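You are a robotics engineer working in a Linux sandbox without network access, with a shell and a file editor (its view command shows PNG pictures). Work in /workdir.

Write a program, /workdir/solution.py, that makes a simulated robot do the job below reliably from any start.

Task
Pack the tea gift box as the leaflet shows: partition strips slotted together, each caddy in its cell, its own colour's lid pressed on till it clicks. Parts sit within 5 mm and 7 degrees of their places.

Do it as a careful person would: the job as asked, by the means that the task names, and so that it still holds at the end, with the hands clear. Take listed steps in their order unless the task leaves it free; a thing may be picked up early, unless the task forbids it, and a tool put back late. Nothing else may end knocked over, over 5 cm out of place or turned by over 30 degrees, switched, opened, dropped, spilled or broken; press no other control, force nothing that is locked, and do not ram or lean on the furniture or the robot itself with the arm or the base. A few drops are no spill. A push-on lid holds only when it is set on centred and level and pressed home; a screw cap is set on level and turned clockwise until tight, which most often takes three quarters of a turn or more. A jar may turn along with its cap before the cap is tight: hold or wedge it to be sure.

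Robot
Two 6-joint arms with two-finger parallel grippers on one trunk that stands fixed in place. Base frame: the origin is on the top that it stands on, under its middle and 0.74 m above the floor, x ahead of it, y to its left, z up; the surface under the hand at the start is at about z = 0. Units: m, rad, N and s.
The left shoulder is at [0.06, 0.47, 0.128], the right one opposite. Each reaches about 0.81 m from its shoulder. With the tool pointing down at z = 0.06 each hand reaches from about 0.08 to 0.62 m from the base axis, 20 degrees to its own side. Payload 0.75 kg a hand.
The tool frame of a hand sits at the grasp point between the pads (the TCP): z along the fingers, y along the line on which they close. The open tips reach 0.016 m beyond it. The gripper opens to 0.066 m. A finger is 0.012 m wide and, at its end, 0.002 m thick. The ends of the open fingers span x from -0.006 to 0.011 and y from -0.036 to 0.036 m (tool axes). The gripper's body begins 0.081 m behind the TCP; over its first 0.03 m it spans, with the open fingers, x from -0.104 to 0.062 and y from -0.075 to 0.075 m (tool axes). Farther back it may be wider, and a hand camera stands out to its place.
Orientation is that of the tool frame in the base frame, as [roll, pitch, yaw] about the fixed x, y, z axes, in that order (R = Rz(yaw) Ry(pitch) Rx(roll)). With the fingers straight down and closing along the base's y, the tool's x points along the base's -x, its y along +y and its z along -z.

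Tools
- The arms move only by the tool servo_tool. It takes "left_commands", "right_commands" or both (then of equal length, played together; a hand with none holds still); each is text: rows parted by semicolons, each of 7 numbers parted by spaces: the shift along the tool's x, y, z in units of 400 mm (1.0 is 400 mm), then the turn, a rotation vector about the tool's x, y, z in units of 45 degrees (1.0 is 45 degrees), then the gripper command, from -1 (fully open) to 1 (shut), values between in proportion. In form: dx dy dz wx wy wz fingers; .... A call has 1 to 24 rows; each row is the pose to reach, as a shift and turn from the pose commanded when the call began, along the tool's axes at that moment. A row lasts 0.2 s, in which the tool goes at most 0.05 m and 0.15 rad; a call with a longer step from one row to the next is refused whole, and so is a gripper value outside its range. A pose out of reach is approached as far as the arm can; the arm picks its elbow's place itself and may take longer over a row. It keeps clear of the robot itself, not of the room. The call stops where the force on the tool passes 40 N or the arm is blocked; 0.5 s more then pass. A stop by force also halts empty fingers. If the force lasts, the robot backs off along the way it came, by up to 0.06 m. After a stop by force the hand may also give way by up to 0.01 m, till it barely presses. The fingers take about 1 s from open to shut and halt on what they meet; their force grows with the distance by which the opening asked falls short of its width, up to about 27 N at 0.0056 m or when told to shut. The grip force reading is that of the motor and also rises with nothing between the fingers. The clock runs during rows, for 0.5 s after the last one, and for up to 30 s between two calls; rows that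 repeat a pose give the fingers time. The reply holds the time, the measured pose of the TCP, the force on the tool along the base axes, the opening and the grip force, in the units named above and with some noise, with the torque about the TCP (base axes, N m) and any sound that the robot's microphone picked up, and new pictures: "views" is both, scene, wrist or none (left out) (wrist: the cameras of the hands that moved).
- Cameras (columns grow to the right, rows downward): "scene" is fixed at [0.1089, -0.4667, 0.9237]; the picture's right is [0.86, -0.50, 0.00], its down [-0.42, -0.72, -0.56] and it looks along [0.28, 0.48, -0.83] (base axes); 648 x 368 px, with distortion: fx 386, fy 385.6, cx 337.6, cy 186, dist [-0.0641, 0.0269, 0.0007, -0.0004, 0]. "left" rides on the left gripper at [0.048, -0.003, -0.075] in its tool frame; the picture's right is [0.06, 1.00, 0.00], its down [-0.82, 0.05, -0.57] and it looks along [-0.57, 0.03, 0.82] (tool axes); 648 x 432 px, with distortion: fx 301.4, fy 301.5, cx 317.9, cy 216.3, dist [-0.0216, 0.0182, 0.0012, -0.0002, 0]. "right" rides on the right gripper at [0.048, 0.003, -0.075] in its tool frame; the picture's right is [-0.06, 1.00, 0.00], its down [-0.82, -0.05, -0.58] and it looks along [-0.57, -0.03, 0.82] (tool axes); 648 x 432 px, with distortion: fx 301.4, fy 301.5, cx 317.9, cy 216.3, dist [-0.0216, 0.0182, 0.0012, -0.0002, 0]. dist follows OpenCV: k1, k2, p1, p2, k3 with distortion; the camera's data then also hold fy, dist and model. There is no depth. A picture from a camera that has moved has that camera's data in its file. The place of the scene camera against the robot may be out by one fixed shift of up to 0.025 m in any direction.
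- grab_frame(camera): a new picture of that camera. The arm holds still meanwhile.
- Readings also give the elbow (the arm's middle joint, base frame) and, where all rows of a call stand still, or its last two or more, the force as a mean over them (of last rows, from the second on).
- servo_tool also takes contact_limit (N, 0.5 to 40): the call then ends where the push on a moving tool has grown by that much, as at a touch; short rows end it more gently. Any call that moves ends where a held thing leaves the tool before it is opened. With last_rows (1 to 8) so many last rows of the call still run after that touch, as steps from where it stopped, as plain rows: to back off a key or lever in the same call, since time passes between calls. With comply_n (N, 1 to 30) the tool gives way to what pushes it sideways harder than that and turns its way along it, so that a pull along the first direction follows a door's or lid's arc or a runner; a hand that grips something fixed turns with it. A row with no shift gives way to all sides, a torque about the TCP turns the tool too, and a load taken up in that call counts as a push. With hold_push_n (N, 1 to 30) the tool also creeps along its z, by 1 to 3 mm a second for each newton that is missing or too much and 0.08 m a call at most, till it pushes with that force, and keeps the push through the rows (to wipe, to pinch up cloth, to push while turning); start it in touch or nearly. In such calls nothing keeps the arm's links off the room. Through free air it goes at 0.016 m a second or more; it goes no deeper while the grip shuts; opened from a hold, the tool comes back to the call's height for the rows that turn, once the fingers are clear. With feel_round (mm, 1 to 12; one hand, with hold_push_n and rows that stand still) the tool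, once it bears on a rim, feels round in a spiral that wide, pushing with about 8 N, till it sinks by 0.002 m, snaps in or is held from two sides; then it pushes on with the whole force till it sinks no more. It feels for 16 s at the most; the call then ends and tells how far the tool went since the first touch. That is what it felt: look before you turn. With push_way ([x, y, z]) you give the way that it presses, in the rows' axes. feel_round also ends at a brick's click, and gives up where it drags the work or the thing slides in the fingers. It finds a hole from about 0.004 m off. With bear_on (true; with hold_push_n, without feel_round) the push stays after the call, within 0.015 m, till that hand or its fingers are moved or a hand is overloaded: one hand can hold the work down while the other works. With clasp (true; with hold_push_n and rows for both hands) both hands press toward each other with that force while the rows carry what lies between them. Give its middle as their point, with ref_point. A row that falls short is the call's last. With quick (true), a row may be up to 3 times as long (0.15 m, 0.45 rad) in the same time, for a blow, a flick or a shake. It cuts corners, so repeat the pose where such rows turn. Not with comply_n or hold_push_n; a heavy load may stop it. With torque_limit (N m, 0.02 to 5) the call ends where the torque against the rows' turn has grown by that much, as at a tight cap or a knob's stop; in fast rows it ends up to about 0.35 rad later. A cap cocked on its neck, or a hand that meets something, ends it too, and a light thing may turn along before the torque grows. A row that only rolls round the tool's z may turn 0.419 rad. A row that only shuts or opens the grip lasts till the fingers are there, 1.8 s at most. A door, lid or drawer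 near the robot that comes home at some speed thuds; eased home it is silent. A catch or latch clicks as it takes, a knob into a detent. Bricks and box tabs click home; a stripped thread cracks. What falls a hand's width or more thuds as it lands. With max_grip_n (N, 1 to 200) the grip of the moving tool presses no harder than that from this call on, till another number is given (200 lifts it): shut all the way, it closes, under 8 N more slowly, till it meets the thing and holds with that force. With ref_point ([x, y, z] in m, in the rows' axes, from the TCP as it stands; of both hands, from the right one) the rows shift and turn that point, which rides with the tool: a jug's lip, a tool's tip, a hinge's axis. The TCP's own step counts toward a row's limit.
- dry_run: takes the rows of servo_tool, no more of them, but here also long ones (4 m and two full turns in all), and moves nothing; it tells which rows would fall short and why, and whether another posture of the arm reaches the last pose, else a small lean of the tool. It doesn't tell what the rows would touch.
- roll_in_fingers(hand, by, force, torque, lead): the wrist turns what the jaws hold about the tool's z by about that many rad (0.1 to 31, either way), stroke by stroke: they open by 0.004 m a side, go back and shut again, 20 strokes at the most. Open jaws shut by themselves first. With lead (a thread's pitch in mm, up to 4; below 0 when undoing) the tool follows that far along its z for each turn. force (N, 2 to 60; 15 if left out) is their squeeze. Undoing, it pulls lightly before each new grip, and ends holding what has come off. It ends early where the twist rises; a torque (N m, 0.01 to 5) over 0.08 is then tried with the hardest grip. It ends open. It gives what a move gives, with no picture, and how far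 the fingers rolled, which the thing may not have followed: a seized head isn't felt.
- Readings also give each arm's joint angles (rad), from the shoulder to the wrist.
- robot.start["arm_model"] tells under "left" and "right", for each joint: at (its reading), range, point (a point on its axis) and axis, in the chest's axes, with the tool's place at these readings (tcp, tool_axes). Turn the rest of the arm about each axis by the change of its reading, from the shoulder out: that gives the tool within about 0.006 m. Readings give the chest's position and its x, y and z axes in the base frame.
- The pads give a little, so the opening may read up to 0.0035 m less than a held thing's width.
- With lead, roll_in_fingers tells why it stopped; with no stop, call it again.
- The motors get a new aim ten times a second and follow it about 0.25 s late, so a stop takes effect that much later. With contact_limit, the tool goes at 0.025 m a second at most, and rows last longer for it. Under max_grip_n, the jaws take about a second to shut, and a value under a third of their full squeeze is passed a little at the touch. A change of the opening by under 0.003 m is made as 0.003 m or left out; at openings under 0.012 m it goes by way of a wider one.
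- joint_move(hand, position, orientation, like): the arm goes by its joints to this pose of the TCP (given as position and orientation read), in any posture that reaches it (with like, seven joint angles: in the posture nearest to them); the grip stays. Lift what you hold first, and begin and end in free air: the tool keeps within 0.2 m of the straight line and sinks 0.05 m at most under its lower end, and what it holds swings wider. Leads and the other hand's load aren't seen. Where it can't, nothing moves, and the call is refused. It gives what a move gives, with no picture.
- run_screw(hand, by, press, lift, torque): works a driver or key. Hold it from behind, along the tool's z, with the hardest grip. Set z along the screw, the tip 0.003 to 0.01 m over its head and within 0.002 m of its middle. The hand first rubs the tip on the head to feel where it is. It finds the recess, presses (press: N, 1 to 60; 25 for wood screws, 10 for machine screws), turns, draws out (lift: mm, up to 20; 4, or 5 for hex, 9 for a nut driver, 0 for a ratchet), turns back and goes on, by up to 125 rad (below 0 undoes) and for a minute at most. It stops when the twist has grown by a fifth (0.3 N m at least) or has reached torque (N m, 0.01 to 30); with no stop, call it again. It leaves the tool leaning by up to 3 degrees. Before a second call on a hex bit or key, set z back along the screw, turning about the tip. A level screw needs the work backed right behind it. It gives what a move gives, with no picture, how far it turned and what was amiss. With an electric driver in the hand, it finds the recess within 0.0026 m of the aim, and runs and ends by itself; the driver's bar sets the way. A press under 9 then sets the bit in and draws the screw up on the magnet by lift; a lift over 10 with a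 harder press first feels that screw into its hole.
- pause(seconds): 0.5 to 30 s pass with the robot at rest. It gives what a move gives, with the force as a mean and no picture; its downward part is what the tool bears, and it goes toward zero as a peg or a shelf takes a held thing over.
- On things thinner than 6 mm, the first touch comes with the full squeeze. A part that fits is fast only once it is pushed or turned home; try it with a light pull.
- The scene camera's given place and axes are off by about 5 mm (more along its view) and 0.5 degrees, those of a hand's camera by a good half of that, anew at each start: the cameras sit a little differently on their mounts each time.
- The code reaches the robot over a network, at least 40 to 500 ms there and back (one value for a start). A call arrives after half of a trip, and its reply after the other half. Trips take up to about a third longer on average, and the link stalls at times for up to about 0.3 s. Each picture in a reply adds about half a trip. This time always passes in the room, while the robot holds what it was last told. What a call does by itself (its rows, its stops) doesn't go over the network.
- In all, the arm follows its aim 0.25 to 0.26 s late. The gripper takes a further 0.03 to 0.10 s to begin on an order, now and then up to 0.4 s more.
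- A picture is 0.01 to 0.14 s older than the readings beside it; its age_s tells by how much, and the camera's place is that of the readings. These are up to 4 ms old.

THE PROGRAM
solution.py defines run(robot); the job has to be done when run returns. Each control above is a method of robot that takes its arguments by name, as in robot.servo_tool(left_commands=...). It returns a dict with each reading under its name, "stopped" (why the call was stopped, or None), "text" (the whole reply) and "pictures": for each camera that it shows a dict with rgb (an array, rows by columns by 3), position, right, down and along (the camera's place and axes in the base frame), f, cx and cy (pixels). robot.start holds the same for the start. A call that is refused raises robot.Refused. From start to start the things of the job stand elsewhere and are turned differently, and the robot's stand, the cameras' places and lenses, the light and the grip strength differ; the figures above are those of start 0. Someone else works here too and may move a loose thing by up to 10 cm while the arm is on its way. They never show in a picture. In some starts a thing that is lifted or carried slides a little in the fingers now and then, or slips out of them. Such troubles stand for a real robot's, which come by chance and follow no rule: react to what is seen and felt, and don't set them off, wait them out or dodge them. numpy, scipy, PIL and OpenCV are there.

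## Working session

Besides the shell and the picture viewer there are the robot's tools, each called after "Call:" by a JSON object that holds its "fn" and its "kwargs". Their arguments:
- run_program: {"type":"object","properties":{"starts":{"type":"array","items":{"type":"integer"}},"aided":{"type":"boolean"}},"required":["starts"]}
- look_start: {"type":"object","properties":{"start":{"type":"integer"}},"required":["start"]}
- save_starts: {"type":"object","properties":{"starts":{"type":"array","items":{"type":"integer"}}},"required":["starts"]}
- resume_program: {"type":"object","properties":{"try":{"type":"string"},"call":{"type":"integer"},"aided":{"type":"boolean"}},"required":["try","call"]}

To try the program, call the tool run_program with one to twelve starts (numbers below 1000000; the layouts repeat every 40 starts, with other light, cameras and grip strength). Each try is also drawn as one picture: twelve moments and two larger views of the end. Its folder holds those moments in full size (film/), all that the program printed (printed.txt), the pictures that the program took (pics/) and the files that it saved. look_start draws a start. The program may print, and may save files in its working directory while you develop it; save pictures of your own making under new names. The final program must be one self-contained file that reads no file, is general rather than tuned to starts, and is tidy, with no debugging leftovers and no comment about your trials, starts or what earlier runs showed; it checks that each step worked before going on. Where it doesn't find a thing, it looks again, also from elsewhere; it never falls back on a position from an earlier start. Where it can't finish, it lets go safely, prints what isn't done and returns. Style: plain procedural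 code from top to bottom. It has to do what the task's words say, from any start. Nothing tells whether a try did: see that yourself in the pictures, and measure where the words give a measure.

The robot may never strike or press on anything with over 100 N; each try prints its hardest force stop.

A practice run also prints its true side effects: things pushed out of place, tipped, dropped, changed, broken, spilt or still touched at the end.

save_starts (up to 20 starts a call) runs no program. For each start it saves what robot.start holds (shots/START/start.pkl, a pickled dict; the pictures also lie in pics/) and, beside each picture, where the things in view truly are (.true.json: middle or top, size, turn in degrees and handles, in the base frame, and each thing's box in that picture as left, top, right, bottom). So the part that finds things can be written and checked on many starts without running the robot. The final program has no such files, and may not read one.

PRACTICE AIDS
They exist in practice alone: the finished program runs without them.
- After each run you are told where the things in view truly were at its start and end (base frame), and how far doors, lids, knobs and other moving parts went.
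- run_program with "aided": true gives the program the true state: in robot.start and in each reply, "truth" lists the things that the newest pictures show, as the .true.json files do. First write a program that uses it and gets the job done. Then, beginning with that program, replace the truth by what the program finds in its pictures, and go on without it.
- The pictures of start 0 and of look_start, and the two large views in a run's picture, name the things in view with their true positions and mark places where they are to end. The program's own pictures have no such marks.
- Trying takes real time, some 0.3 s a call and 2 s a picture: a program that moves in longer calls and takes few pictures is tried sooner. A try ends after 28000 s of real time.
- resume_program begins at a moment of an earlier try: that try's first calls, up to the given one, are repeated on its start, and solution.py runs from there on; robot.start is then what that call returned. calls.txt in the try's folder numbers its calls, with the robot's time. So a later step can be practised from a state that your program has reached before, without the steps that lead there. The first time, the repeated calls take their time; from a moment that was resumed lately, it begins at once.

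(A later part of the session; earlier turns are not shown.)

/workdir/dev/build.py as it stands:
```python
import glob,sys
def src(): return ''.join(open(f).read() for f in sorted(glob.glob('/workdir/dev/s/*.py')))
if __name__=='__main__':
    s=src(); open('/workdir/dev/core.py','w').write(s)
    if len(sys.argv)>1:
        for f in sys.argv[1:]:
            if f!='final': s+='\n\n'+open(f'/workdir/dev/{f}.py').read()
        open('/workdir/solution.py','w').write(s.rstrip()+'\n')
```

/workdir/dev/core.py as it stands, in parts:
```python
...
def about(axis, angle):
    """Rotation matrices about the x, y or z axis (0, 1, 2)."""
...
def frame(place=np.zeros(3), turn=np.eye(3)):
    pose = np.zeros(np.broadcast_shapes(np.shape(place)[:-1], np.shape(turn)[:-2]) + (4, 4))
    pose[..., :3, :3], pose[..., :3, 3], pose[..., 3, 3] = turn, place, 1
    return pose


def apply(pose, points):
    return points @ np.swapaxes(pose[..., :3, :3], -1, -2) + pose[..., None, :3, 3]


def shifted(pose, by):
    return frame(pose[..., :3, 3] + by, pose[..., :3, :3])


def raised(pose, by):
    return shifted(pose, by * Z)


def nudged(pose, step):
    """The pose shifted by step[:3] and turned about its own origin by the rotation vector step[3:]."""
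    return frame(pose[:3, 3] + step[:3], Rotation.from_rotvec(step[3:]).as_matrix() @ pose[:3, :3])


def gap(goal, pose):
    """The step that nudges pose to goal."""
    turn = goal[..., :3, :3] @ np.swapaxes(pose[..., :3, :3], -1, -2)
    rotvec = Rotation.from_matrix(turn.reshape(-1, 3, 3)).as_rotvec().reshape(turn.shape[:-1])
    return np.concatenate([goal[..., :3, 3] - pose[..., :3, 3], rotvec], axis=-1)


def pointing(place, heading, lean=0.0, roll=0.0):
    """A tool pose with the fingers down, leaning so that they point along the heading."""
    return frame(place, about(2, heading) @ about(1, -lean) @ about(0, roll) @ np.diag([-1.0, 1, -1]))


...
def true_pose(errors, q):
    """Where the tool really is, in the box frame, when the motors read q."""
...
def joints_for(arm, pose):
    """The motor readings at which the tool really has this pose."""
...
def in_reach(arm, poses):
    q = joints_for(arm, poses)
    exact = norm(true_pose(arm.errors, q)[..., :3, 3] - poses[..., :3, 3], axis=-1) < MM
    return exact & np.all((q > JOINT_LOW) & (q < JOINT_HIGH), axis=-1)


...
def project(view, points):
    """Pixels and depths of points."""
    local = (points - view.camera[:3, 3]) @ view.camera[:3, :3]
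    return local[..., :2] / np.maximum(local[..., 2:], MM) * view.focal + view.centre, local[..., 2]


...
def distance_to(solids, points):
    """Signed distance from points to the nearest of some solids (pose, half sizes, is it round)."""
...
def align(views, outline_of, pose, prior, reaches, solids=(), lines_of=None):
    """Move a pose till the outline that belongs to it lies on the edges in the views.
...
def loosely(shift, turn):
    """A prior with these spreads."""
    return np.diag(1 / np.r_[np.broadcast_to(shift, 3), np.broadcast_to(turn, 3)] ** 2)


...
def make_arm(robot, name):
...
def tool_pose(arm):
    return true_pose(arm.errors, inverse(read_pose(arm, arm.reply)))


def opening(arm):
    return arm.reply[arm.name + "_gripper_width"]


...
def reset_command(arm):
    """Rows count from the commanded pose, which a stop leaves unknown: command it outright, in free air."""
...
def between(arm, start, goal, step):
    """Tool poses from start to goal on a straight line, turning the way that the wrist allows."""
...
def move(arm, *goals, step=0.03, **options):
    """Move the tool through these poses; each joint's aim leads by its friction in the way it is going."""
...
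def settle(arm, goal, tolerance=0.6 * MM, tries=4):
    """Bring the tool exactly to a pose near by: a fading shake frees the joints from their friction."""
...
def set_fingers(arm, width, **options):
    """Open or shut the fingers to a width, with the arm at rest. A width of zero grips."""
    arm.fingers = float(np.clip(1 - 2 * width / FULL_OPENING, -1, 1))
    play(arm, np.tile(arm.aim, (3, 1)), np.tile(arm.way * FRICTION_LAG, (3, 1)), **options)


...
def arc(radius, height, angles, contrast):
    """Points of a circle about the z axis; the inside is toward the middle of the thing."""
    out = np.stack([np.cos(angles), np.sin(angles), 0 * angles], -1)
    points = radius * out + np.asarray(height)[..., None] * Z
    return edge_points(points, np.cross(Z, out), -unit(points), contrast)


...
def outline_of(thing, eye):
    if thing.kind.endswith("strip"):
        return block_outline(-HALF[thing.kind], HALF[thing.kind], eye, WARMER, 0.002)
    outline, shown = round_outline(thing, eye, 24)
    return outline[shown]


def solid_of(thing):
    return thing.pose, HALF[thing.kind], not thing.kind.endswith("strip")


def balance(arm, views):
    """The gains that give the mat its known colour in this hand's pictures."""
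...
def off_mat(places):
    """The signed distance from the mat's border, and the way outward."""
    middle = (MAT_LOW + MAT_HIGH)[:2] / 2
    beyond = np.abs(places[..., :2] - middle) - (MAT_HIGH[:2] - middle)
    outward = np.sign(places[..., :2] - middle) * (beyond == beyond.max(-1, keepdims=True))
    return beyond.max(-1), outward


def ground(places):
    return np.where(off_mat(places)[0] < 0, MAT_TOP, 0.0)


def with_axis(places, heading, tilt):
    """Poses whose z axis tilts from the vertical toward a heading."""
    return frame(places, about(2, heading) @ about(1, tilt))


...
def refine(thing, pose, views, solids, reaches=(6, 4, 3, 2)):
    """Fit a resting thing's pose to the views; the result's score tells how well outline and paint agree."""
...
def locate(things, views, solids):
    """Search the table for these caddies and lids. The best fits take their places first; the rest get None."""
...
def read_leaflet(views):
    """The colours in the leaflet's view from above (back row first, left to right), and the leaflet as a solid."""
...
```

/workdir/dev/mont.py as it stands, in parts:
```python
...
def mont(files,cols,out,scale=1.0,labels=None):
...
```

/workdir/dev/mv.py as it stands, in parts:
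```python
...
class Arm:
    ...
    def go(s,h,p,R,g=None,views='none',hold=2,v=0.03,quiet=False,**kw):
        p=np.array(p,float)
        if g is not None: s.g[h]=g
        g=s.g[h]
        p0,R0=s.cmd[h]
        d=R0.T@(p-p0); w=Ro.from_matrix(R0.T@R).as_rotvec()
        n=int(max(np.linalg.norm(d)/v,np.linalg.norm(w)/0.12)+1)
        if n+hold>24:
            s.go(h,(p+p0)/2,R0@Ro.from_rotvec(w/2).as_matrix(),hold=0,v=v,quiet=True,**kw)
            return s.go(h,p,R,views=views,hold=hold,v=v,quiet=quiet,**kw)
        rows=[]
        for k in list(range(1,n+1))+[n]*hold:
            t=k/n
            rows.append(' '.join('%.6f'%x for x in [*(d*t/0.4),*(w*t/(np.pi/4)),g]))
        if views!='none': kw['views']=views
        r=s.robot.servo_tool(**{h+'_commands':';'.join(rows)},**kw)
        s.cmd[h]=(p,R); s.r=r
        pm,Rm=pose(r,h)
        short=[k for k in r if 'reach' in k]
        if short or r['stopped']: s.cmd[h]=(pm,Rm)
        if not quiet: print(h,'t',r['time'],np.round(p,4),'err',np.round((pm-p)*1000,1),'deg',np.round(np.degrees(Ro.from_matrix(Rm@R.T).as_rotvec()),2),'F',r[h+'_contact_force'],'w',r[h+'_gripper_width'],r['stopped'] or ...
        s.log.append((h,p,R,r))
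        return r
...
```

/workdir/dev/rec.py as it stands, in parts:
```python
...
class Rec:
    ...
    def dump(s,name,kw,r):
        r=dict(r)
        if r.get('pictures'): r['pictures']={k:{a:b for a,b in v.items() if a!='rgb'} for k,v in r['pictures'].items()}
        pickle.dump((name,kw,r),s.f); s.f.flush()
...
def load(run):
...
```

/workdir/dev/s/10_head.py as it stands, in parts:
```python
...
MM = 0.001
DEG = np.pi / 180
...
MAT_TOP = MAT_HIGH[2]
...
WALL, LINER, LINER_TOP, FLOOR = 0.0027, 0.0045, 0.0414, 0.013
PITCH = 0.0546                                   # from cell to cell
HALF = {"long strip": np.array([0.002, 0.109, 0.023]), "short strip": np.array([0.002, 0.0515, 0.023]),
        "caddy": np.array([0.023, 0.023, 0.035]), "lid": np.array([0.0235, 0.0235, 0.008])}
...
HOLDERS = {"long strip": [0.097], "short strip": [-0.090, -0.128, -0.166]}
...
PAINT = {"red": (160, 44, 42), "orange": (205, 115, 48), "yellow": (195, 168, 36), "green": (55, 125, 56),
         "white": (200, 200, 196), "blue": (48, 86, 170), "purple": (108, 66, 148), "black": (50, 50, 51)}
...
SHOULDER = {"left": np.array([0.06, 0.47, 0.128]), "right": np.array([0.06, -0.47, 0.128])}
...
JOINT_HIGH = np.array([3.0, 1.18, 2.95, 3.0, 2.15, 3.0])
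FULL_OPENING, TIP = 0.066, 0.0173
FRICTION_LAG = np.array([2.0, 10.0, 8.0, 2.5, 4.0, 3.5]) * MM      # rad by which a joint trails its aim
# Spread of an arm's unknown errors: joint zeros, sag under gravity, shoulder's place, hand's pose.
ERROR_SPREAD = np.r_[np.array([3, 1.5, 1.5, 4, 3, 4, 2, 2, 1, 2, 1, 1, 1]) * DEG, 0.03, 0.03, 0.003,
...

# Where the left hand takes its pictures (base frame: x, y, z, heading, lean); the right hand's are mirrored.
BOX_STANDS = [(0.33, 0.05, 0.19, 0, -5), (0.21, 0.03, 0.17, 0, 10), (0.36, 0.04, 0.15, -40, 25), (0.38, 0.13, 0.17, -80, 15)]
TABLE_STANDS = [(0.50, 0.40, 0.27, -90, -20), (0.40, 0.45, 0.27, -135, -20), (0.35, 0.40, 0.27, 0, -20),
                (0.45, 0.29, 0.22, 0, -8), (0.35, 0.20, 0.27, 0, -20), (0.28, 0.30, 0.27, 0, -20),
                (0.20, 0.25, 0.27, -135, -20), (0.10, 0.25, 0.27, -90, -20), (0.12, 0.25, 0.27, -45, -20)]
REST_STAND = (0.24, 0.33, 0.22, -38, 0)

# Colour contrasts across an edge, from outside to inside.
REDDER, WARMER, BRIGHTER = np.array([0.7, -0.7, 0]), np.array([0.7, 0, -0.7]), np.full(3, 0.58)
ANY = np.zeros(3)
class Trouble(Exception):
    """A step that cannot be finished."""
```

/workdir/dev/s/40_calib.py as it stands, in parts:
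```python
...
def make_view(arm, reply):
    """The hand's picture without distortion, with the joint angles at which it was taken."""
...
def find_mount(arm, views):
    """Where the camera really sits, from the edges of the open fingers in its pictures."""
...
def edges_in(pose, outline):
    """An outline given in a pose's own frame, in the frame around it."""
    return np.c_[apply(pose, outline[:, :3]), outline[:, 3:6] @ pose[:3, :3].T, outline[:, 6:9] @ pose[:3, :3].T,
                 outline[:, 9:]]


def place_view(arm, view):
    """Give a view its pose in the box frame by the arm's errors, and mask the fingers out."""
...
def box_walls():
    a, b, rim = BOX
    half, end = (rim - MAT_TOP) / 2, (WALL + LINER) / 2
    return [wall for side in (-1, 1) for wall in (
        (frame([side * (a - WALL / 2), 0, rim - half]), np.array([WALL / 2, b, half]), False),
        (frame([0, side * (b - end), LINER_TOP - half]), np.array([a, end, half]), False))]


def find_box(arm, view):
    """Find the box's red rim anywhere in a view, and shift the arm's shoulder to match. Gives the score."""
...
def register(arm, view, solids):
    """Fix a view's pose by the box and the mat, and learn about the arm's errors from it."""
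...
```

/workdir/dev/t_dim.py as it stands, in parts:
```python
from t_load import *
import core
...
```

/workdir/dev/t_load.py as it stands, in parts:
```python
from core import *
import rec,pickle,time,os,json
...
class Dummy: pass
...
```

```bash
cd /workdir/dev; python - <<'EOF'
s=open('s/10_head.py').read()
s=s.replace('''FULL_OPENING, TIP = 0.066, 0.0173
''','''FULL_OPENING, TIP = 0.066, 0.0173
PAD = np.array([0.0035, 0.0, TIP - 0.008])       # the middle of the pads, in the tool frame
''')
s=s.replace('''# Colour contrasts''','''# Ways to hold a part: the lean of the fingers (degrees), and how far ahead of and above its middle the pads lie (mm).
GRASPS = {"long strip": [(lean, ahead, 17) for lean in (0, 15, 25) for ahead in (-27, 27)],
          "short strip": [(lean, ahead, 17) for lean in (0, 15, 25) for ahead in (-23, 23)],
          "caddy": [(0, 0, 23), (10, 0, 23), (20, 0, 23.5), (28, 0, 24), (50, 0, 10), (60, 0, 10), (70, 0, 10),
                    (90, 0, 0), (110, 0, 0)],
          "lid": [(0, 0, 3), (10, 0, 3.8), (20, 0, 4.3), (28, 0, 4.5)]}
SPREAD_FINGERS = {"long strip": 0.022, "short strip": 0.022, "caddy": 0.062, "lid": 0.062}
CARRY_HEIGHT = 0.10                              # of the underside of a part

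# Colour contrasts''')
open('s/10_head.py','w').write(s)
EOF
cat > s/70_plan.py <<'EOF'
# ---------------------------------------------------------------- planning

def solids(world, *without):
    """All that may hide something or be in the way, but for the table and the mat."""
    return world.fixed + [solid_of(thing) for thing in world.things
                          if thing.pose is not None and not any(thing is other for other in without)]


def hand_points(width):
    """Points on the outside of the fingers, of the gripper's body and of its camera."""
    back, across, thick, side = np.meshgrid(np.array([0, 6, 13, 21, 30, 42, 56, 72, 88]) * MM, [-1, 0, 1], [0, 1], [-1, 1])
    fingers = np.stack([PAD[0] + across * (0.0052 + 0.17 * back), side * (width / 2 + thick * (0.0025 + 0.3 * back)),
                        TIP - back], -1)
    body = np.stack(np.meshgrid(np.linspace(-0.106, 0.064, 7), np.linspace(-0.077, 0.077, 6), [-0.078, -0.14]), -1)
    return np.r_[fingers.reshape(-1, 3), body.reshape(-1, 3), [[0.067, y, -0.062] for y in (-0.022, 0, 0.022)]]


def part_points(thing):
    """Points on the rims of a part, in its own frame."""
    a, b, c = HALF[thing.kind]
    if thing.kind.endswith("strip"):
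        return np.stack(np.meshgrid([-a, a], np.linspace(-b, b, 9), [-c, c]), -1).reshape(-1, 3)
    return np.concatenate([arc(a, height, np.arange(12) * np.pi / 6, ANY)[:, :3] for height in (-c, c)])


def clearance(poses, points, obstacles):
    """How far points that ride with the poses stay from the obstacles, the mat and the table (up to 30 mm)."""
    points = apply(poses, points)
    nearest = np.minimum(points[..., 2] - np.where(off_mat(points)[0] < 0.003, MAT_TOP, 0), 0.03)
    for pose, half, is_round in obstacles:
        reach = np.abs(pose[:3, :3]) @ half + 0.03
        near = np.all(np.abs(points - pose[:3, 3]) < reach, axis=-1)
        nearest[near] = np.minimum(nearest[near], distance_to([(pose, half, is_round)], points[near]))
    return nearest.min(-1)


def grasps_of(thing):
    """Tool poses in a part's frame, by way of holding and by heading; the part looks the same from each heading."""
    lean, ahead, above = np.transpose(GRASPS[thing.kind])
    ways = pointing(np.c_[ahead, 0 * ahead, above] * MM, 0.0, lean * DEG) @ frame(-PAD)
    headings = np.array([-90, 90]) if thing.kind.endswith("strip") else np.arange(24) * 15
    return frame(turn=about(2, headings * DEG)) @ ways[:, None]


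def headroom(thing, pose):
    """How far a part at this pose has to rise to be carried over the others."""
    return max(CARRY_HEIGHT - apply(pose, part_points(thing))[:, 2].min(), 0.025)


def grasp_costs(arm, thing, pose, obstacles):
    """How awkward each of a part's grasps is for an arm, with the part at this pose; inf where it is impossible."""
    tools = pose @ grasps_of(thing)
    both = np.stack([tools, raised(tools, headroom(thing, pose))])
    q = joints_for(arm, both)
    strain = np.maximum(0.75 - q[..., 2], 0) ** 2 * 10 + np.maximum(0.6 - q[..., 4], 0) ** 2 * 10 \
        + (q[..., 3] / 2.5) ** 2 + (q[..., 5] / 2.8) ** 4
    tilt, roll = np.arccos(np.clip(-tools[..., 2, 2], -1, 1)), np.arcsin(np.abs(tools[..., 2, 1]).clip(0, 1))
    possible = in_reach(arm, both).all(0) & (tilt < 72 * DEG) & (roll < 20 * DEG)
    room = np.zeros(possible.shape)
    room[possible] = clearance(raised(tools[possible], 3 * MM), hand_points(SPREAD_FINGERS[thing.kind]), obstacles)
    cost = strain.max(0) + (tilt / 0.6) ** 2 + (roll / 0.15) ** 2 + 6 * np.maximum(1 - room / 0.008, 0) ** 2
    return np.where(room > 2 * MM, cost, np.inf)


def stages_for(world, thing):
    """Free places where a part can be set down to be taken anew; a lying caddy may also be laid there."""
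    x, y = np.meshgrid(np.arange(-0.25, 0.1, 0.05), np.arange(-0.35, 0.36, 0.05))
    spots = np.stack([x, y, 0 * x], -1).reshape(-1, 3)
    spots = spots[(distance_to(solids(world, thing), spots + 0.01 * Z) > 0.042) & (np.abs(off_mat(spots)[0]) > 0.028)]
    radius, _, half = HALF[thing.kind]
    stages = [frame(spots + (ground(spots) + half)[:, None] * Z)]
    if thing.pose[2, 2] < 0.5 and thing.kind == "caddy":
        roomy = spots[np.argsort(norm(spots - thing.pose[:3, 3], axis=1) - 3 * np.minimum(
            distance_to(solids(world, thing), spots), np.abs(off_mat(spots)[0]) + 0.04))[:5]]
        stages += [with_axis(roomy + (ground(roomy) + radius)[:, None] * Z, heading, 90 * DEG)
                   for heading in np.arange(8) * 45 * DEG]
    return np.concatenate(stages)


def plan_move(world, thing, goal):
    """The first move on the easiest way to the goal: the arm, its grasp, and the pose to which it takes the part."""
    obstacles = solids(world, thing)

    def costs_at(poses):
        return np.array([[grasp_costs(arm, thing, pose, obstacles) for arm in world.arms] for pose in poses])

    poses = np.array([thing.pose, goal])
    costs = costs_at(poses)
    if costs.min(-1).sum(0).min() > 8 and not thing.kind.endswith("strip"):
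        stages = stages_for(world, thing)
        poses, costs = np.r_[poses, stages], np.r_[costs, costs_at(stages)]
    easiest = costs.min(-1).reshape(len(poses), -1)
    moves = easiest[:, None] + easiest[None] + 5 + 5 * norm(poses[:, None, :3, 3] - poses[None, :, :3, 3], axis=-1)[..., None]
    onward = np.where(np.arange(len(poses)) == 1, 0, np.inf)
    for _ in range(3):
        onward = np.minimum(onward, (moves.min(-1) + onward).min(1))
    total = moves[0] + onward[:, None]
    if not np.isfinite(total.min()):
        raise Trouble("no hand can take it there")
    stop, hand, way = np.unravel_index(np.argmin(total), costs.shape[:3])
    taking, leaving = (grasps_of(thing)[way, np.argmin(costs[k, hand, way])] for k in (0, stop))
    return world.arms[hand], taking, poses[stop] @ leaving @ inv(taking), stop == 1


def plan_route(world, arm, goal):
    """Poses that lead the hand and its load to a goal, in reach and as clear of everything as may be."""
    start = true_pose(arm.errors, arm.aim)
    points = hand_points(opening(arm))
    if arm.held:
        points = np.r_[points, apply(arm.grip, part_points(arm.held))]
    halfway = between(arm, start, goal, 0.01)
    halfway = halfway[len(halfway) // 2]
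    top = max(start[2, 3], goal[2, 3])
    routes = [[goal]] + [[raised(pose, top + lift - pose[2, 3]) for pose in (start, goal)] + [goal] for lift in (0, 0.03, 0.06)]
    routes += [[shifted(halfway, np.array([-back, 0, lift])), goal] for lift in (0, 0.04) for back in (0.05, 0.1, 0.2)]
    best = (-np.inf, None)
    for route in routes:
        poses = np.concatenate([between(arm, a, b, 0.012) for a, b in zip([start] + route, route)])
        if in_reach(arm, poses).all():
            room = clearance(np.r_[start[None], poses], points, solids(world, arm.held))
            margin = (room - np.minimum(0.015, np.minimum(room[0] + 0.0005 * np.arange(len(room)), room[-1] + 0.0005 * np.arange(len(room))[::-1]))).min()
            best = max(best, (margin, route), key=lambda found: found[0])
            if margin > -MM:
                break
    if best[0] < -0.012:
        raise Trouble("the way is not free")
    return best[1]


EOF
cat > s/80_work.py <<'EOF'
# ---------------------------------------------------------------- looking

def stand_pose(arm, stand):
    x, y, z, heading, lean = stand
    return pointing(np.array([x, arm.side * y, z]) - SHOULDER[arm.name] + arm.errors[13:16], arm.side * heading * DEG, lean * DEG)


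def look(world, arm):
    """Take in the hand's newest picture: where its load sits in the fingers, and where the hand really is."""
    if arm.name not in (arm.reply.get("pictures") or {}):
        arm.reply = arm.robot.grab_frame(camera=arm.name)
    view = make_view(arm, arm.reply)
    place_view(arm, view)
    if arm.held:
        find_grip(arm, view)
    view.registered = register(arm, view, solids(world, arm.held))
    arm.bias = gap(view.camera @ inv(arm.mount), true_pose(arm.errors, view.q))
    world.views.append(view)
    return view


def find_grip(arm, view):
    """Fit the held part's pose in the tool frame, and mask the part out of the view."""
    thing, grip, pads = arm.held, arm.grip, frame(PAD)
    own = Record(**{**vars(view), "camera": arm.mount})
    if not thing.kind.endswith("strip"):
        fit = align([own], lambda eye: edges_in(inv(pads) @ grip, outline_of(thing, apply(inv(grip) @ pads, eye[None])[0])),
                    pads, loosely([3 * MM, 0.5 * MM, 3 * MM], [0.7 * DEG, 5 * DEG, 0.7 * DEG]), (20, 12, 8, 4, 3, 2))
        arm.grip = fit.pose @ inv(pads) @ grip
        note("grip", fit.count, fit.share, gap(arm.grip, grip) / [MM, MM, MM, DEG, DEG, DEG])
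    points = apply(arm.grip, part_points(thing))
    pixels, depth = project(own, points)
    mask = np.zeros(view.free.shape, np.uint8)
    cv2.fillConvexPoly(mask, cv2.convexHull(np.int32(pixels[depth > 0.02])), 1)
    view.free = view.free & (cv2.dilate(mask, np.ones((13, 13), np.uint8)) == 0)


def survey(world):
    """Calibrate both arms, read the leaflet and find all parts."""
    for arm in world.arms:
        reset_command(arm)
        move(arm, stand_pose(arm, REST_STAND))
    for arm in world.arms:
        views = []
        for stand in BOX_STANDS + TABLE_STANDS:
            move(arm, stand_pose(arm, stand), step=0.04, look=True)
            views.append(make_view(arm, arm.reply))
        move(arm, stand_pose(arm, REST_STAND))
        find_mount(arm, views[:len(BOX_STANDS)])
        if find_box(arm, views[0]) < 0.3:
            raise Trouble("the box was not found")
        for view in views + views:
            register(arm, view, solids(world))
        balance(arm, views)
        world.views += views
    left, right = (arm.errors[13:16] * [1, 1, 0] for arm in world.arms)
    world.layout, sure, leaflet = read_leaflet(world.views)
    world.fixed += [leaflet, (frame(left), np.array([0.1, 0.1, 0.02]), True), (frame(right), np.array([0.1, 0.1, 0.02]), True),
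                    (frame((left + right) / 2 - SHOULDER["left"][0] * X), np.array([0.05, 0.05, 0.6]), True)]
    for thing in world.things:
        if thing.pose is not None:
            fit = align(world.views, lambda eye: outline_of(thing, eye), thing.pose,
                        loosely([MM, 3 * MM, 0.5 * MM], [0.3 * DEG, 1 * DEG, 0.5 * DEG]), (6, 4, 3, 2), solids(world, thing))
            note(thing.kind, fit.count, fit.share, gap(fit.pose, thing.pose) / [MM, MM, MM, DEG, DEG, DEG])
            thing.pose = fit.pose
    locate([thing for thing in world.things if thing.pose is None], world.views, solids(world))


# ---------------------------------------------------------------- handling

def travel(world, arm, goal, **options):
    """Take an arm through free air to a pose, after parking the other one."""
    for other in world.arms:
        rest = stand_pose(other, REST_STAND)
        if other is not arm and norm(gap(rest, tool_pose(other))[:3]) > 0.02:
            reset_command(other)
            move(other, *plan_route(world, other, rest))
    reset_command(arm)
    return move(arm, *plan_route(world, arm, goal), step=0.025 if arm.held else 0.035, **options)


def aimed(arm, pose):
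    """The pose to ask for, given how far the hand was last seen to be from where it was thought to be."""
    return nudged(pose, -arm.bias)


def descend(arm, goal, force):
    """Go down to a pose slowly, till something pushes back. Gives how far above it the tool has stayed."""
    move(arm, raised(true_pose(arm.errors, arm.aim), -4 * MM), step=0.004)
    move(arm, goal, step=0.005, contact_limit=force)
    return tool_pose(arm)[2, 3] - goal[2, 3]


def spread_fingers(arm, width):
    arm.fingers = float(np.clip(1 - 2 * width / FULL_OPENING, -1, 1))


def sight(world, arm, thing):
    """Look at a resting part, and bring its pose up to date."""
    view = look(world, arm)
    if thing.kind.endswith("strip"):
        return
    fit = refine(thing, thing.pose, [view], solids(world, thing), (14, 9, 6, 4, 3, 2))
    note("sight", view.registered, arm.bias / [MM, MM, MM, DEG, DEG, DEG], fit.count, fit.score, gap(fit.pose, thing.pose) / [MM, MM, MM, DEG, DEG, DEG])
    if fit.score < 0.3:
        raise Trouble("it is not where it was")
    thing.pose = fit.pose


def pick(world, arm, thing, grasp):
    """Take a part and lift it."""
    spread_fingers(arm, SPREAD_FINGERS[thing.kind] if thing.kind.endswith("strip") else FULL_OPENING)
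    lift = headroom(thing, thing.pose)
    travel(world, arm, raised(thing.pose @ grasp, lift), look=True)
    sight(world, arm, thing)
    spread_fingers(arm, SPREAD_FINGERS[thing.kind])
    tips = (thing.pose @ grasp @ frame(TIP * Z))[2, 3]
    above = apply(thing.pose, part_points(thing))[:, 2].max() + 0.010 - tips
    move(arm, aimed(arm, raised(thing.pose @ grasp, above)), step=0.02, look=True)
    sight(world, arm, thing)
    settle(arm, aimed(arm, raised(thing.pose @ grasp, above)))
    short = descend(arm, aimed(arm, thing.pose @ grasp), 12)
    note("down", short / MM, arm.reply["stopped"], gap(aimed(arm, thing.pose @ grasp), tool_pose(arm)) / [MM, MM, MM, DEG, DEG, DEG])
    set_fingers(arm, 0)
    note("width", opening(arm), arm.reply[arm.name + "_gripper_force"])
    arm.held, arm.grip = thing, inv(nudged(tool_pose(arm), arm.bias)) @ thing.pose
    move(arm, raised(true_pose(arm.errors, arm.aim), lift), step=0.012)


def put(world, arm, goal, entry):
    """Set the held part down at a pose; from entry above it, it may touch something."""
    thing = arm.held
    travel(world, arm, raised(goal @ inv(arm.grip), headroom(thing, goal)))
    above = raised(goal, entry + 0.007)
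    move(arm, above @ inv(arm.grip), step=0.015, look=True)
    view = look(world, arm)
    note("put", view.registered, arm.bias / [MM, MM, MM, DEG, DEG, DEG])
    settle(arm, aimed(arm, above @ inv(arm.grip)))
    short = descend(arm, aimed(arm, goal @ inv(arm.grip)), 12)
    note("down", short / MM, arm.reply["stopped"], gap(aimed(arm, goal @ inv(arm.grip)), tool_pose(arm)) / [MM, MM, MM, DEG, DEG, DEG], arm.reply[arm.name + "_contact_force"])
    if thing.kind == "lid" and entry:
        move(arm, aimed(arm, raised(goal, -0.010) @ inv(arm.grip)), step=0.003)
        note("press", arm.reply["text"], gap(aimed(arm, goal @ inv(arm.grip)), tool_pose(arm)) / [MM, MM, MM, DEG, DEG, DEG])
        move(arm, aimed(arm, goal @ inv(arm.grip)), step=0.005)
    thing.pose = nudged(tool_pose(arm), arm.bias) @ arm.grip
    set_fingers(arm, 2 * HALF[thing.kind][0] + 0.010)
    arm.held = None
    move(arm, raised(true_pose(arm.errors, arm.aim), 0.025), step=0.008)
    spread_fingers(arm, FULL_OPENING)
    move(arm, raised(true_pose(arm.errors, arm.aim), max(headroom(thing, goal) - 0.025, 0.02)), step=0.02, look=True)
    look(world, arm)


def bring(world, thing, goal, entry):
    """Bring a part to its goal, by way of other places where one hand cannot do it in one go."""
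    for _ in range(5):
        arm, grasp, stop, final = plan_move(world, thing, goal)
        note("plan", thing.kind, thing.colour, arm.name, final, describe(thing.pose @ grasp), describe(stop @ grasp))
        pick(world, arm, thing, grasp)
        put(world, arm, stop, entry if final else 0.0)
        if final:
            return
        thing.pose = stop


def make_world(robot):
    strips = [Record(kind=kind, colour="card", pose=frame([x, 0, MAT_TOP + HALF[kind][2]])) for kind in HOLDERS for x in HOLDERS[kind]]
    rounds = [Record(kind=kind, colour=colour, pose=None) for kind in ("caddy", "lid") for colour in PAINT]
    return Record(arms=[make_arm(robot, name) for name in SHOULDER], things=strips + rounds, views=[], fixed=box_walls())


def part(world, kind, colour):
    return next(thing for thing in world.things if (thing.kind, thing.colour) == (kind, colour))


def steps_of(world):
    """The leaflet's steps: each part with its place."""
    strips = [thing for thing in world.things if thing.kind.endswith("strip")]
    height = FLOOR + HALF["long strip"][2]
    steps = [(strips[0], frame(height * Z), 0.030)]
    steps += [(strip, frame([0, y * PITCH, height], about(2, 90 * DEG)), 0.046) for strip, y in zip(strips[1:], (0, 1, -1))]
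    for x, colours in ((PITCH / 2, world.layout[:4]), (-PITCH / 2, world.layout[4:])):
        for kind, z, entry in (("caddy", FLOOR + 0.035, 0.046), ("lid", FLOOR + 0.068, 0.010)):
            steps += [(part(world, kind, colour), frame([x, (1.5 - k) * PITCH, z]), entry) for k, colour in enumerate(colours)]
    return steps


EOF
cat > x_dev.py <<'EOF'
import sys, pickle, json, os, time as _t
sys.path.insert(0,'/workdir/dev'); import rec
np.set_printoptions(linewidth=200,suppress=True,precision=1)
LOG=[None,None]
def note(*a):
    if LOG[0] is None: LOG[0]=open('log.txt','w')
    print(f"[{LOG[1].n if LOG[1] else 0}]",*[f"{x:.3g}" if isinstance(x,float) else x for x in a],file=LOG[0],flush=True)
def describe(p):
    h,pi,r=Rotation.from_matrix(p[:3,:3]@np.diag([-1.,1,-1])).as_euler('ZYX',degrees=True)
    return f"({p[0,3]*1e3:.0f},{p[1,3]*1e3:.0f},{p[2,3]*1e3:.0f} h{h:.0f} l{-pi:.0f} r{r:.0f})"
def save_world(world,k,n):
    arms=world.arms; keep=[(a.robot,a.reply) for a in arms]; views=world.views
    for a in arms: a.robot=None; a.reply={x:y for x,y in a.reply.items() if x!='pictures'}
    world.views=[]
    pickle.dump((world,n),open(f'w{k:02d}.pkl','wb'))
    world.views=views
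    for a,(r,p) in zip(arms,keep): a.robot=r; a.reply=p
def run(robot):
    cfg=json.load(open('/workdir/dev/cfg.json'))
    robot=rec.Rec(robot); LOG[1]=robot
    if robot.start['time']>0:
        world,robot.n=pickle.load(open(cfg['resume'],'rb'))
        for a in world.arms: a.robot=robot
        first=int(cfg['resume'][-6:-4])
    else:
        world=make_world(robot); survey(world); first=0
    for k,(thing,goal,entry) in enumerate(steps_of(world)):
        if k<first or k in cfg.get('skip',[]): continue
        save_world(world,k,robot.n)
        if k>=cfg.get('last',99): break
        note('STEP',k,thing.kind,thing.colour,'t',world.arms[0].reply['time'],'cpu',_t.process_time())
        bring(world,thing,goal,entry)
    for a in world.arms: travel(world,a,stand_pose(a,REST_STAND))
EOF
echo '{"last":4}' > cfg.json
cat > t_plan.py <<'EOF'
from t_dim import *
import sys
def describe(p):
    h,pi,r=Rotation.from_matrix(p[:3,:3]@np.diag([-1.,1,-1])).as_euler('ZYX',degrees=True)
    return f"({p[0,3]*1e3:.0f},{p[1,3]*1e3:.0f},{p[2,3]*1e3:.0f} h{h:.0f} l{-pi:.0f} r{r:.0f})"
for s in sys.argv[1:]:
    f=f'/workdir/tmp/world{s}.pkl'
    if not os.path.exists(f):
        o,T=survey(f'/workdir/runs/012_start{s}'); rb=Dummy(); rb.start=o['left'][0].reply
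        world=make_world(rb); world.arms=[o[h][0] for h in o]; Vs=o['left'][1]+o['right'][1]
        left, right = (arm.errors[13:16] * [1, 1, 0] for arm in world.arms)
        world.layout, sure, leaflet = read_leaflet(Vs)
        world.fixed += [leaflet, (frame(left), np.array([0.1, 0.1, 0.02]), True), (frame(right), np.array([0.1, 0.1, 0.02]), True),(frame((left + right) / 2 - SHOULDER["left"][0] * X), np.array([0.05, 0.05, 0.6]), True)]
        locate([t for t in world.things if t.pose is None],Vs,solids(world))
        for a in world.arms: a.robot=None
        pickle.dump(world,open(f,'wb'))
    world=pickle.load(open(f,'rb')); print('start',s,world.arms[0].errors[13:16]*1000)
    for thing,goal,entry in steps_of(world):
        out=f'{thing.kind} {thing.colour}:'; t=time.time()
        for _ in range(5):
            try: arm,g,stop,final=plan_move(world,thing,goal)
            except Trouble as e: out+=' FAIL'; break
            out+=f' {arm.name[0]}{describe(thing.pose@g)}>{describe(stop@g)}'
            thing.pose=stop
            if final: break
        print(out,f'{time.time()-t:.1f}s')
EOF
sed -i 's/^from t_load import \*/from t_load import */' t_dim.py; python build.py x_dev; sed -i 's/^from core import \*/from core import */' t_load.py; python t_plan.py 0 5
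```

```text
start 0 [-345.73  520.73  129.09]
long strip card: r(97,-26,58 h90 l15 r0)>(-0,-26,63 h90 l15 r0) 0.1s
short strip card: r(-90,-20,57 h90 l-0 r0)>(-20,0,62 h0 l-0 r0) 0.0s
short strip card: l(-128,22,58 h-90 l15 r0)>(-22,55,63 h0 l15 r0) 0.0s
short strip card: r(-166,26,57 h90 l-0 r0)>(26,-55,62 h0 l-0 r0) 0.0s
caddy red: l(154,262,71 h1 l8 r-1)>(27,82,81 h-90 l20 r0) 0.1s
caddy orange: l(-150,182,77 h-60 l20 r0)>(27,27,81 h-60 l20 r0) 0.1s
caddy yellow: l(-0,314,75 h-15 l0 r0)>(-97,49,75 h-15 l-0 r0) r(-98,53,75 h60 l-0 r0)>(27,-24,80 h90 l-0 r0) 3.3s
caddy green: l(75,167,75 h-45 l11 r0)>(-99,48,76 h-60 l10 r-0) r(-98,53,75 h60 l-0 r0)>(27,-78,80 h90 l-0 r0) 3.7s
lid red: r(-28,-170,30 h60 l20 r-0)>(27,82,95 h45 l20 r0) 0.1s
lid orange: r(-142,-250,30 h60 l10 r-0)>(29,29,95 h45 l10 r0) 0.1s
lid yellow: r(-168,-175,28 h45 l-1 r-0)>(30,-25,93 h45 l-0 r0) 0.1s
lid green: r(65,-339,28 h-30 l-0 r0)>(30,-79,93 h45 l-0 r0) 0.1s
caddy white: l(81,337,76 h-30 l10 r0)>(-26,81,81 h-45 l10 r0) 0.1s
caddy blue: l(-27,169,75 h-45 l10 r-0)>(-26,26,81 h-45 l10 r0) 0.1s
caddy purple: l(-152,338,75 h-30 l0 r0)>(-97,49,75 h-15 l-0 r0) r(-98,53,75 h60 l-0 r0)>(-25,-25,80 h45 l-0 r0) 3.5s
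caddy black: l(-231,415,67 h-30 l-0 r-0)>(-97,49,75 h-15 l-0 r0) r(-99,51,76 h45 l10 r0)>(-26,-81,81 h45 l10 r0) 4.0s
lid white: r(-240,-117,21 h60 l10 r-0)>(-26,83,95 h45 l10 r0) 0.1s
lid blue: r(95,-258,28 h90 l0 r0)>(-25,30,93 h45 l-0 r0) 0.1s
lid purple: r(44,-156,28 h60 l-0 r0)>(-25,-25,93 h45 l-0 r0) 0.1s
lid black: r(32,-237,28 h15 l-0 r-0)>(-25,-79,93 h45 l-0 r0) 0.1s
start 5 [-337.67  420.11  128.56]
long strip card: l(97,26,58 h-90 l15 r0)>(-0,26,63 h-90 l15 r-0) 0.0s
short strip card: l(-90,20,57 h-90 l-0 r0)>(-20,-0,62 h0 l-0 r0) 0.0s
short strip card: l(-128,-26,57 h-90 l-0 r0)>(26,55,62 h0 l-0 r0) 0.0s
short strip card: l(-166,22,58 h-90 l15 r0)>(-22,-55,63 h0 l15 r0) 0.0s
caddy red: l(-38,314,75 h-30 l-0 r0)>(31,82,80 h0 l-0 r0) 0.1s
caddy orange: l(-256,204,27 h174 l-40 r-0)>(-104,98,62 h30 l50 r0) l(-98,98,75 h-45 l-0 r0)>(27,24,80 h-90 l-0 r0) 3.1s
caddy yellow: l(47,356,76 h-15 l10 r0)>(28,-29,81 h-60 l10 r-0) 0.1s
caddy green: l(54,201,76 h-30 l20 r0)>(27,-82,81 h-60 l20 r0) 0.1s
lid red: l(-29,-169,30 h-45 l28 r-0)>(26,83,95 h-45 l28 r0) 0.1s
lid orange: r(-147,-243,30 h90 l28 r0)>(27,26,95 h60 l28 r0) 0.1s
lid yellow: l(-140,-101,29 h-90 l10 r0)>(28,-29,95 h-60 l10 r0) 0.1s
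lid green: r(44,-298,30 h15 l10 r-0)>(28,-80,95 h60 l10 r0) 0.1s
caddy white: l(177,262,32 h6 l20 r-16)>(50,300,41 h0 l20 r-0) l(69,300,36 h0 l-40 r-0)>(51,205,62 h-105 l50 r0) l(53,198,75 h-30 l-0 r0)>(-24,82,80 h0 l-0 r0) 8.8s
caddy blue: l(-21,193,75 h-30 l0 r-0)>(-25,25,80 h-45 l-0 r0) 0.1s
caddy purple: l(-107,263,75 h-0 l1 r0)>(-25,-25,80 h45 l-0 r0) 0.1s
caddy black: l(-243,299,69 h-45 l20 r-0)>(-27,-82,81 h-45 l20 r-0) 0.1s
lid white: r(-123,-371,28 h60 l-0 r0)>(-97,-48,28 h30 l-0 r0) l(-97,-52,28 h-30 l-0 r0)>(-25,79,93 h-45 l-0 r0) 2.2s
lid blue: r(-32,-394,27 h-89 l5 r-1)>(-27,27,95 h45 l20 r0) 0.1s
lid purple: r(90,-169,29 h60 l10 r0)>(-26,-26,95 h45 l10 r0) 0.1s
lid black: r(91,-235,28 h15 l-0 r0)>(-25,-79,93 h45 l-0 r0) 0.1s
```

Call:
{"fn": "run_program", "kwargs": {"starts": [0], "aided": true}}

```text
start 0: the program ran to its end; ended at 307 s after 120 calls; force stops 0; side effects: none; picture: runs/013_start0/film.png
truly, at the start (base frame, m): long partition strip middle [0.497, -0.05, 0.031], turned -90.0 degrees; short partition strip middle [0.234, -0.05, 0.031], turned -90.0 degrees; short partition strip middle [0.272, -0.05, 0.031], turned -90.0 degrees; short partition strip middle [0.31, -0.05, 0.031], turned -90.0 degrees; tea caddy middle [0.546, 0.212, 0.039], turned 67.0 degrees; tea caddy middle [0.25, 0.132, 0.043], turned 33.0 degrees; tea caddy middle [0.396, 0.265, 0.043], turned -111.0 degrees; tea caddy middle [0.474, 0.118, 0.043], turned -110.0 degrees; tea caddy middle [0.479, 0.288, 0.043], turned 65.0 degrees; tea caddy middle [0.372, 0.12, 0.043], turned -78.0 degrees; tea caddy middle [0.245, 0.289, 0.043], turned 71.0 degrees; tea caddy middle [0.166, 0.366, 0.035], turned 159.0 degrees; red caddy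 lid middle [0.372, -0.22, 0.016], turned -90.0 degrees; orange caddy lid middle [0.257, -0.301, 0.016], turned 14.0 degrees; green caddy lid middle [0.462, -0.387, 0.016], turned -55.0 degrees; white caddy lid middle [0.16, -0.168, 0.008], turned 2.0 degrees
truly, at the end (base frame, m): long partition strip middle [0.401, -0.051, 0.035], turned -90.0 degrees; short partition strip middle [0.402, -0.104, 0.035], turned 180.0 degrees; short partition strip middle [0.401, 0.003, 0.035], turned 0.0 degrees; short partition strip middle [0.401, -0.05, 0.035], turned -180.0 degrees; tea caddy middle [0.546, 0.212, 0.039], turned 67.0 degrees; tea caddy middle [0.25, 0.132, 0.043], turned 33.0 degrees; tea caddy middle [0.396, 0.265, 0.043], turned -111.0 degrees; tea caddy middle [0.474, 0.118, 0.043], turned -110.0 degrees; tea caddy middle [0.479, 0.288, 0.043], turned 65.0 degrees; tea caddy middle [0.372, 0.12, 0.043], turned -78.0 degrees; tea caddy middle [0.245, 0.289, 0.043], turned 71.0 degrees; tea caddy middle [0.166, 0.366, 0.035], turned 159.0 degrees; red caddy lid middle [0.372, -0.22, 0.016], turned -90.0 degrees; orange caddy lid middle [0.257, -0.301, 0.016], turned 14.0 degrees; yellow caddy lid middle [0.23, -0.228, 0.016], turned 8.0 degrees; green caddy lid middle [0.462, -0.387, 0.016], turned -55.0 degrees
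```

```bash
cd /workdir/runs/013_start0; cat log.txt; ls . pics film
```

```text
[32] long strip 2487 0.515 [-0.1 -0.1 -0.9 -0.  -1.7 -0.1]
[32] short strip 1764 0.488 [-0.1  0.2  0.2 -0.   0.1 -0.1]
[32] short strip 1548 0.621 [-0.3  0.2  0.   0.1 -0.1  0. ]
[32] short strip 1375 0.631 [-0.4  0.4  0.5 -0.1  0.  -0.1]
[32] STEP 0 long strip card t 43.7 cpu 17
[32] plan long strip card right True (96,-26,57 h90 l15 r-2) (-0,-26,63 h90 l15 r0)
[40] down 3.43 None [-1.2 -0.5 -3.4 -0.2  0.3 -0.1]
[41] width 0.003 27.1
[44] put True [ 0.2  0.   0.2  0.  -0.1 -0. ]
[50] down 2.1 None [ 0.6  0.3 -2.1 -0.2  0.2 -0.2] [1.6, 1.8, 4.5]
[53] STEP 1 short strip card t 43.7 cpu 17.5
[53] plan short strip card right True (-90,-19,58 h90 l-0 r0) (-20,0,62 h0 l-0 r0)
[61] down 0.741 None [-0.   1.  -0.7 -0.1  0.2 -0. ]
[62] width 0.003 26.7
[65] put True [-0.3  0.  -0.1 -0.  -0.1 -0.1]
[71] down 4.19 None [-0.2 -0.3 -4.2 -0.2 -0.1 -0.1] [-0.1, -0.7, 3.2]
[74] STEP 2 short strip card t 43.7 cpu 18.1
[74] plan short strip card left True (-128,22,58 h-90 l15 r0) (-22,55,63 h0 l15 r0)
[83] down 0.277 None [ 0.7 -0.7 -0.3 -0.4 -0.  -0.2]
[84] width 0.003 26.9
[87] put True [-0.6  0.   0.3 -0.  -0.  -0.1]
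[93] down 0.24 None [-0.5  0.8 -0.2 -0.1 -0.2 -0.2] [0.0, 1.2, 3.7]
[96] STEP 3 short strip card t 250 cpu 18.7
[96] plan short strip card right True (-166,27,58 h90 l-0 r0) (26,-55,62 h0 l-0 r0)
[104] down 1.03 None [-0.5  0.5 -1.  -0.  -0.  -0. ]
[105] width 0.003 27.7
[108] put True [ 0.  -0.4 -0.3 -0.  -0.   0.1]
[114] down 0.288 None [-0.5  0.1 -0.3 -0.1  0.2  0. ] [2.4, 1.9, 4.3]
.:
calls.txt
film
film.png
log.txt
pics
printed.txt
rec.pkl
solution.py
w00.pkl
w01.pkl
w02.pkl
w03.pkl
w04.pkl

film:
00_0s.png
01_20s.png
02_36s.png
03_59s.png
04_75s.png
05_108s.png
06_128s.png
07_155s.png
08_183s.png
09_232s.png
10_273s.png
11_307s.png

pics:
000_left.json
000_left.png
000_right.json
000_right.png
000_scene.json
000_scene.png
006_left.json
006_left.png
007_left.json
007_left.png
008_left.json
008_left.png
010_left.json
010_left.png
011_left.json
011_left.png
012_left.json
012_left.png
014_left.json
014_left.png
016_left.json
016_left.png
017_left.json
017_left.png
018_left.json
018_left.png
020_left.json
020_left.png
022_left.json
022_left.png
023_left.json
023_left.png
026_right.json
026_right.png
028_right.json
028_right.png
029_right.json
029_right.png
030_right.json
030_right.png
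032_right.json
032_right.png
033_right.json
033_right.png
035_right.json
035_right.png
037_right.json
037_right.png
038_right.json
038_right.png
039_right.json
039_right.png
041_right.json
041_right.png
043_right.json
043_right.png
044_right.json
044_right.png
047_right.json
047_right.png
049_right.json
049_right.png
062_right.json
062_right.png
073_right.json
073_right.png
075_right.json
075_right.png
076_right.json
076_right.png
088_right.json
088_right.png
100_right.json
100_right.png
102_left.json
102_left.png
103_left.json
103_left.png
115_left.json
115_left.png
126_left.json
126_left.png
128_right.json
128_right.png
129_right.json
129_right.png
140_right.json
140_right.png
150_right.json
150_right.png
```

```bash
cd /workdir/dev; cat mont.py; python - <<'EOF'
from mont import mont
import cv2
d='/workdir/runs/013_start0/pics/'
mont([cv2.imread(d+f+'.png') for f in ('047_right','049_right','062_right','073_right','088_right','100_right','115_left','140_right','150_right')],3,'/workdir/tmp/a.png')
EOF
cat > cfg.json <<'EOF'
{"resume":"/workdir/runs/013_start0/w04.pkl","last":12}
EOF
tail -8 /workdir/runs/013_start0/calls.txt | cut -c1-150; python -c "
import pickle,core;print(pickle.load(open('/workdir/runs/013_start0/w04.pkl','rb'))[1])"
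```

```text
import cv2,sys,numpy as np
def mont(files,cols,out,scale=1.0,labels=None):
    ims=[cv2.imread(f) if isinstance(f,str) else f for f in files]
    ims=[cv2.resize(i,None,fx=scale,fy=scale,interpolation=cv2.INTER_AREA if scale<1 else cv2.INTER_CUBIC) for i in ims]
    h=max(i.shape[0] for i in ims);w=max(i.shape[1] for i in ims)
    rows=(len(ims)+cols-1)//cols
    M=np.zeros((rows*h,cols*w,3),np.uint8)
    for k,i in enumerate(ims):
        i=i.copy()
        if labels: cv2.putText(i,str(labels[k]),(4,16),0,0.55,(0,255,255),2)
        M[k//cols*h:k//cols*h+i.shape[0],k%cols*w:k%cols*w+i.shape[1]]=i
    cv2.imwrite(out,M)
if __name__=='__main__':
    mont(sys.argv[4:],int(sys.argv[2]),sys.argv[1],float(sys.argv[3]),[f.split('/')[-1][:-4] for f in sys.argv[4:]])
113 294.3 s servo_tool
114 297.2 s servo_tool
115 298.6 s servo_tool
116 300.3 s servo_tool
117 302.0 s servo_tool
118 305.1 s servo_tool
119 306.1 s servo_tool
120 307.2 s servo_tool
117
```

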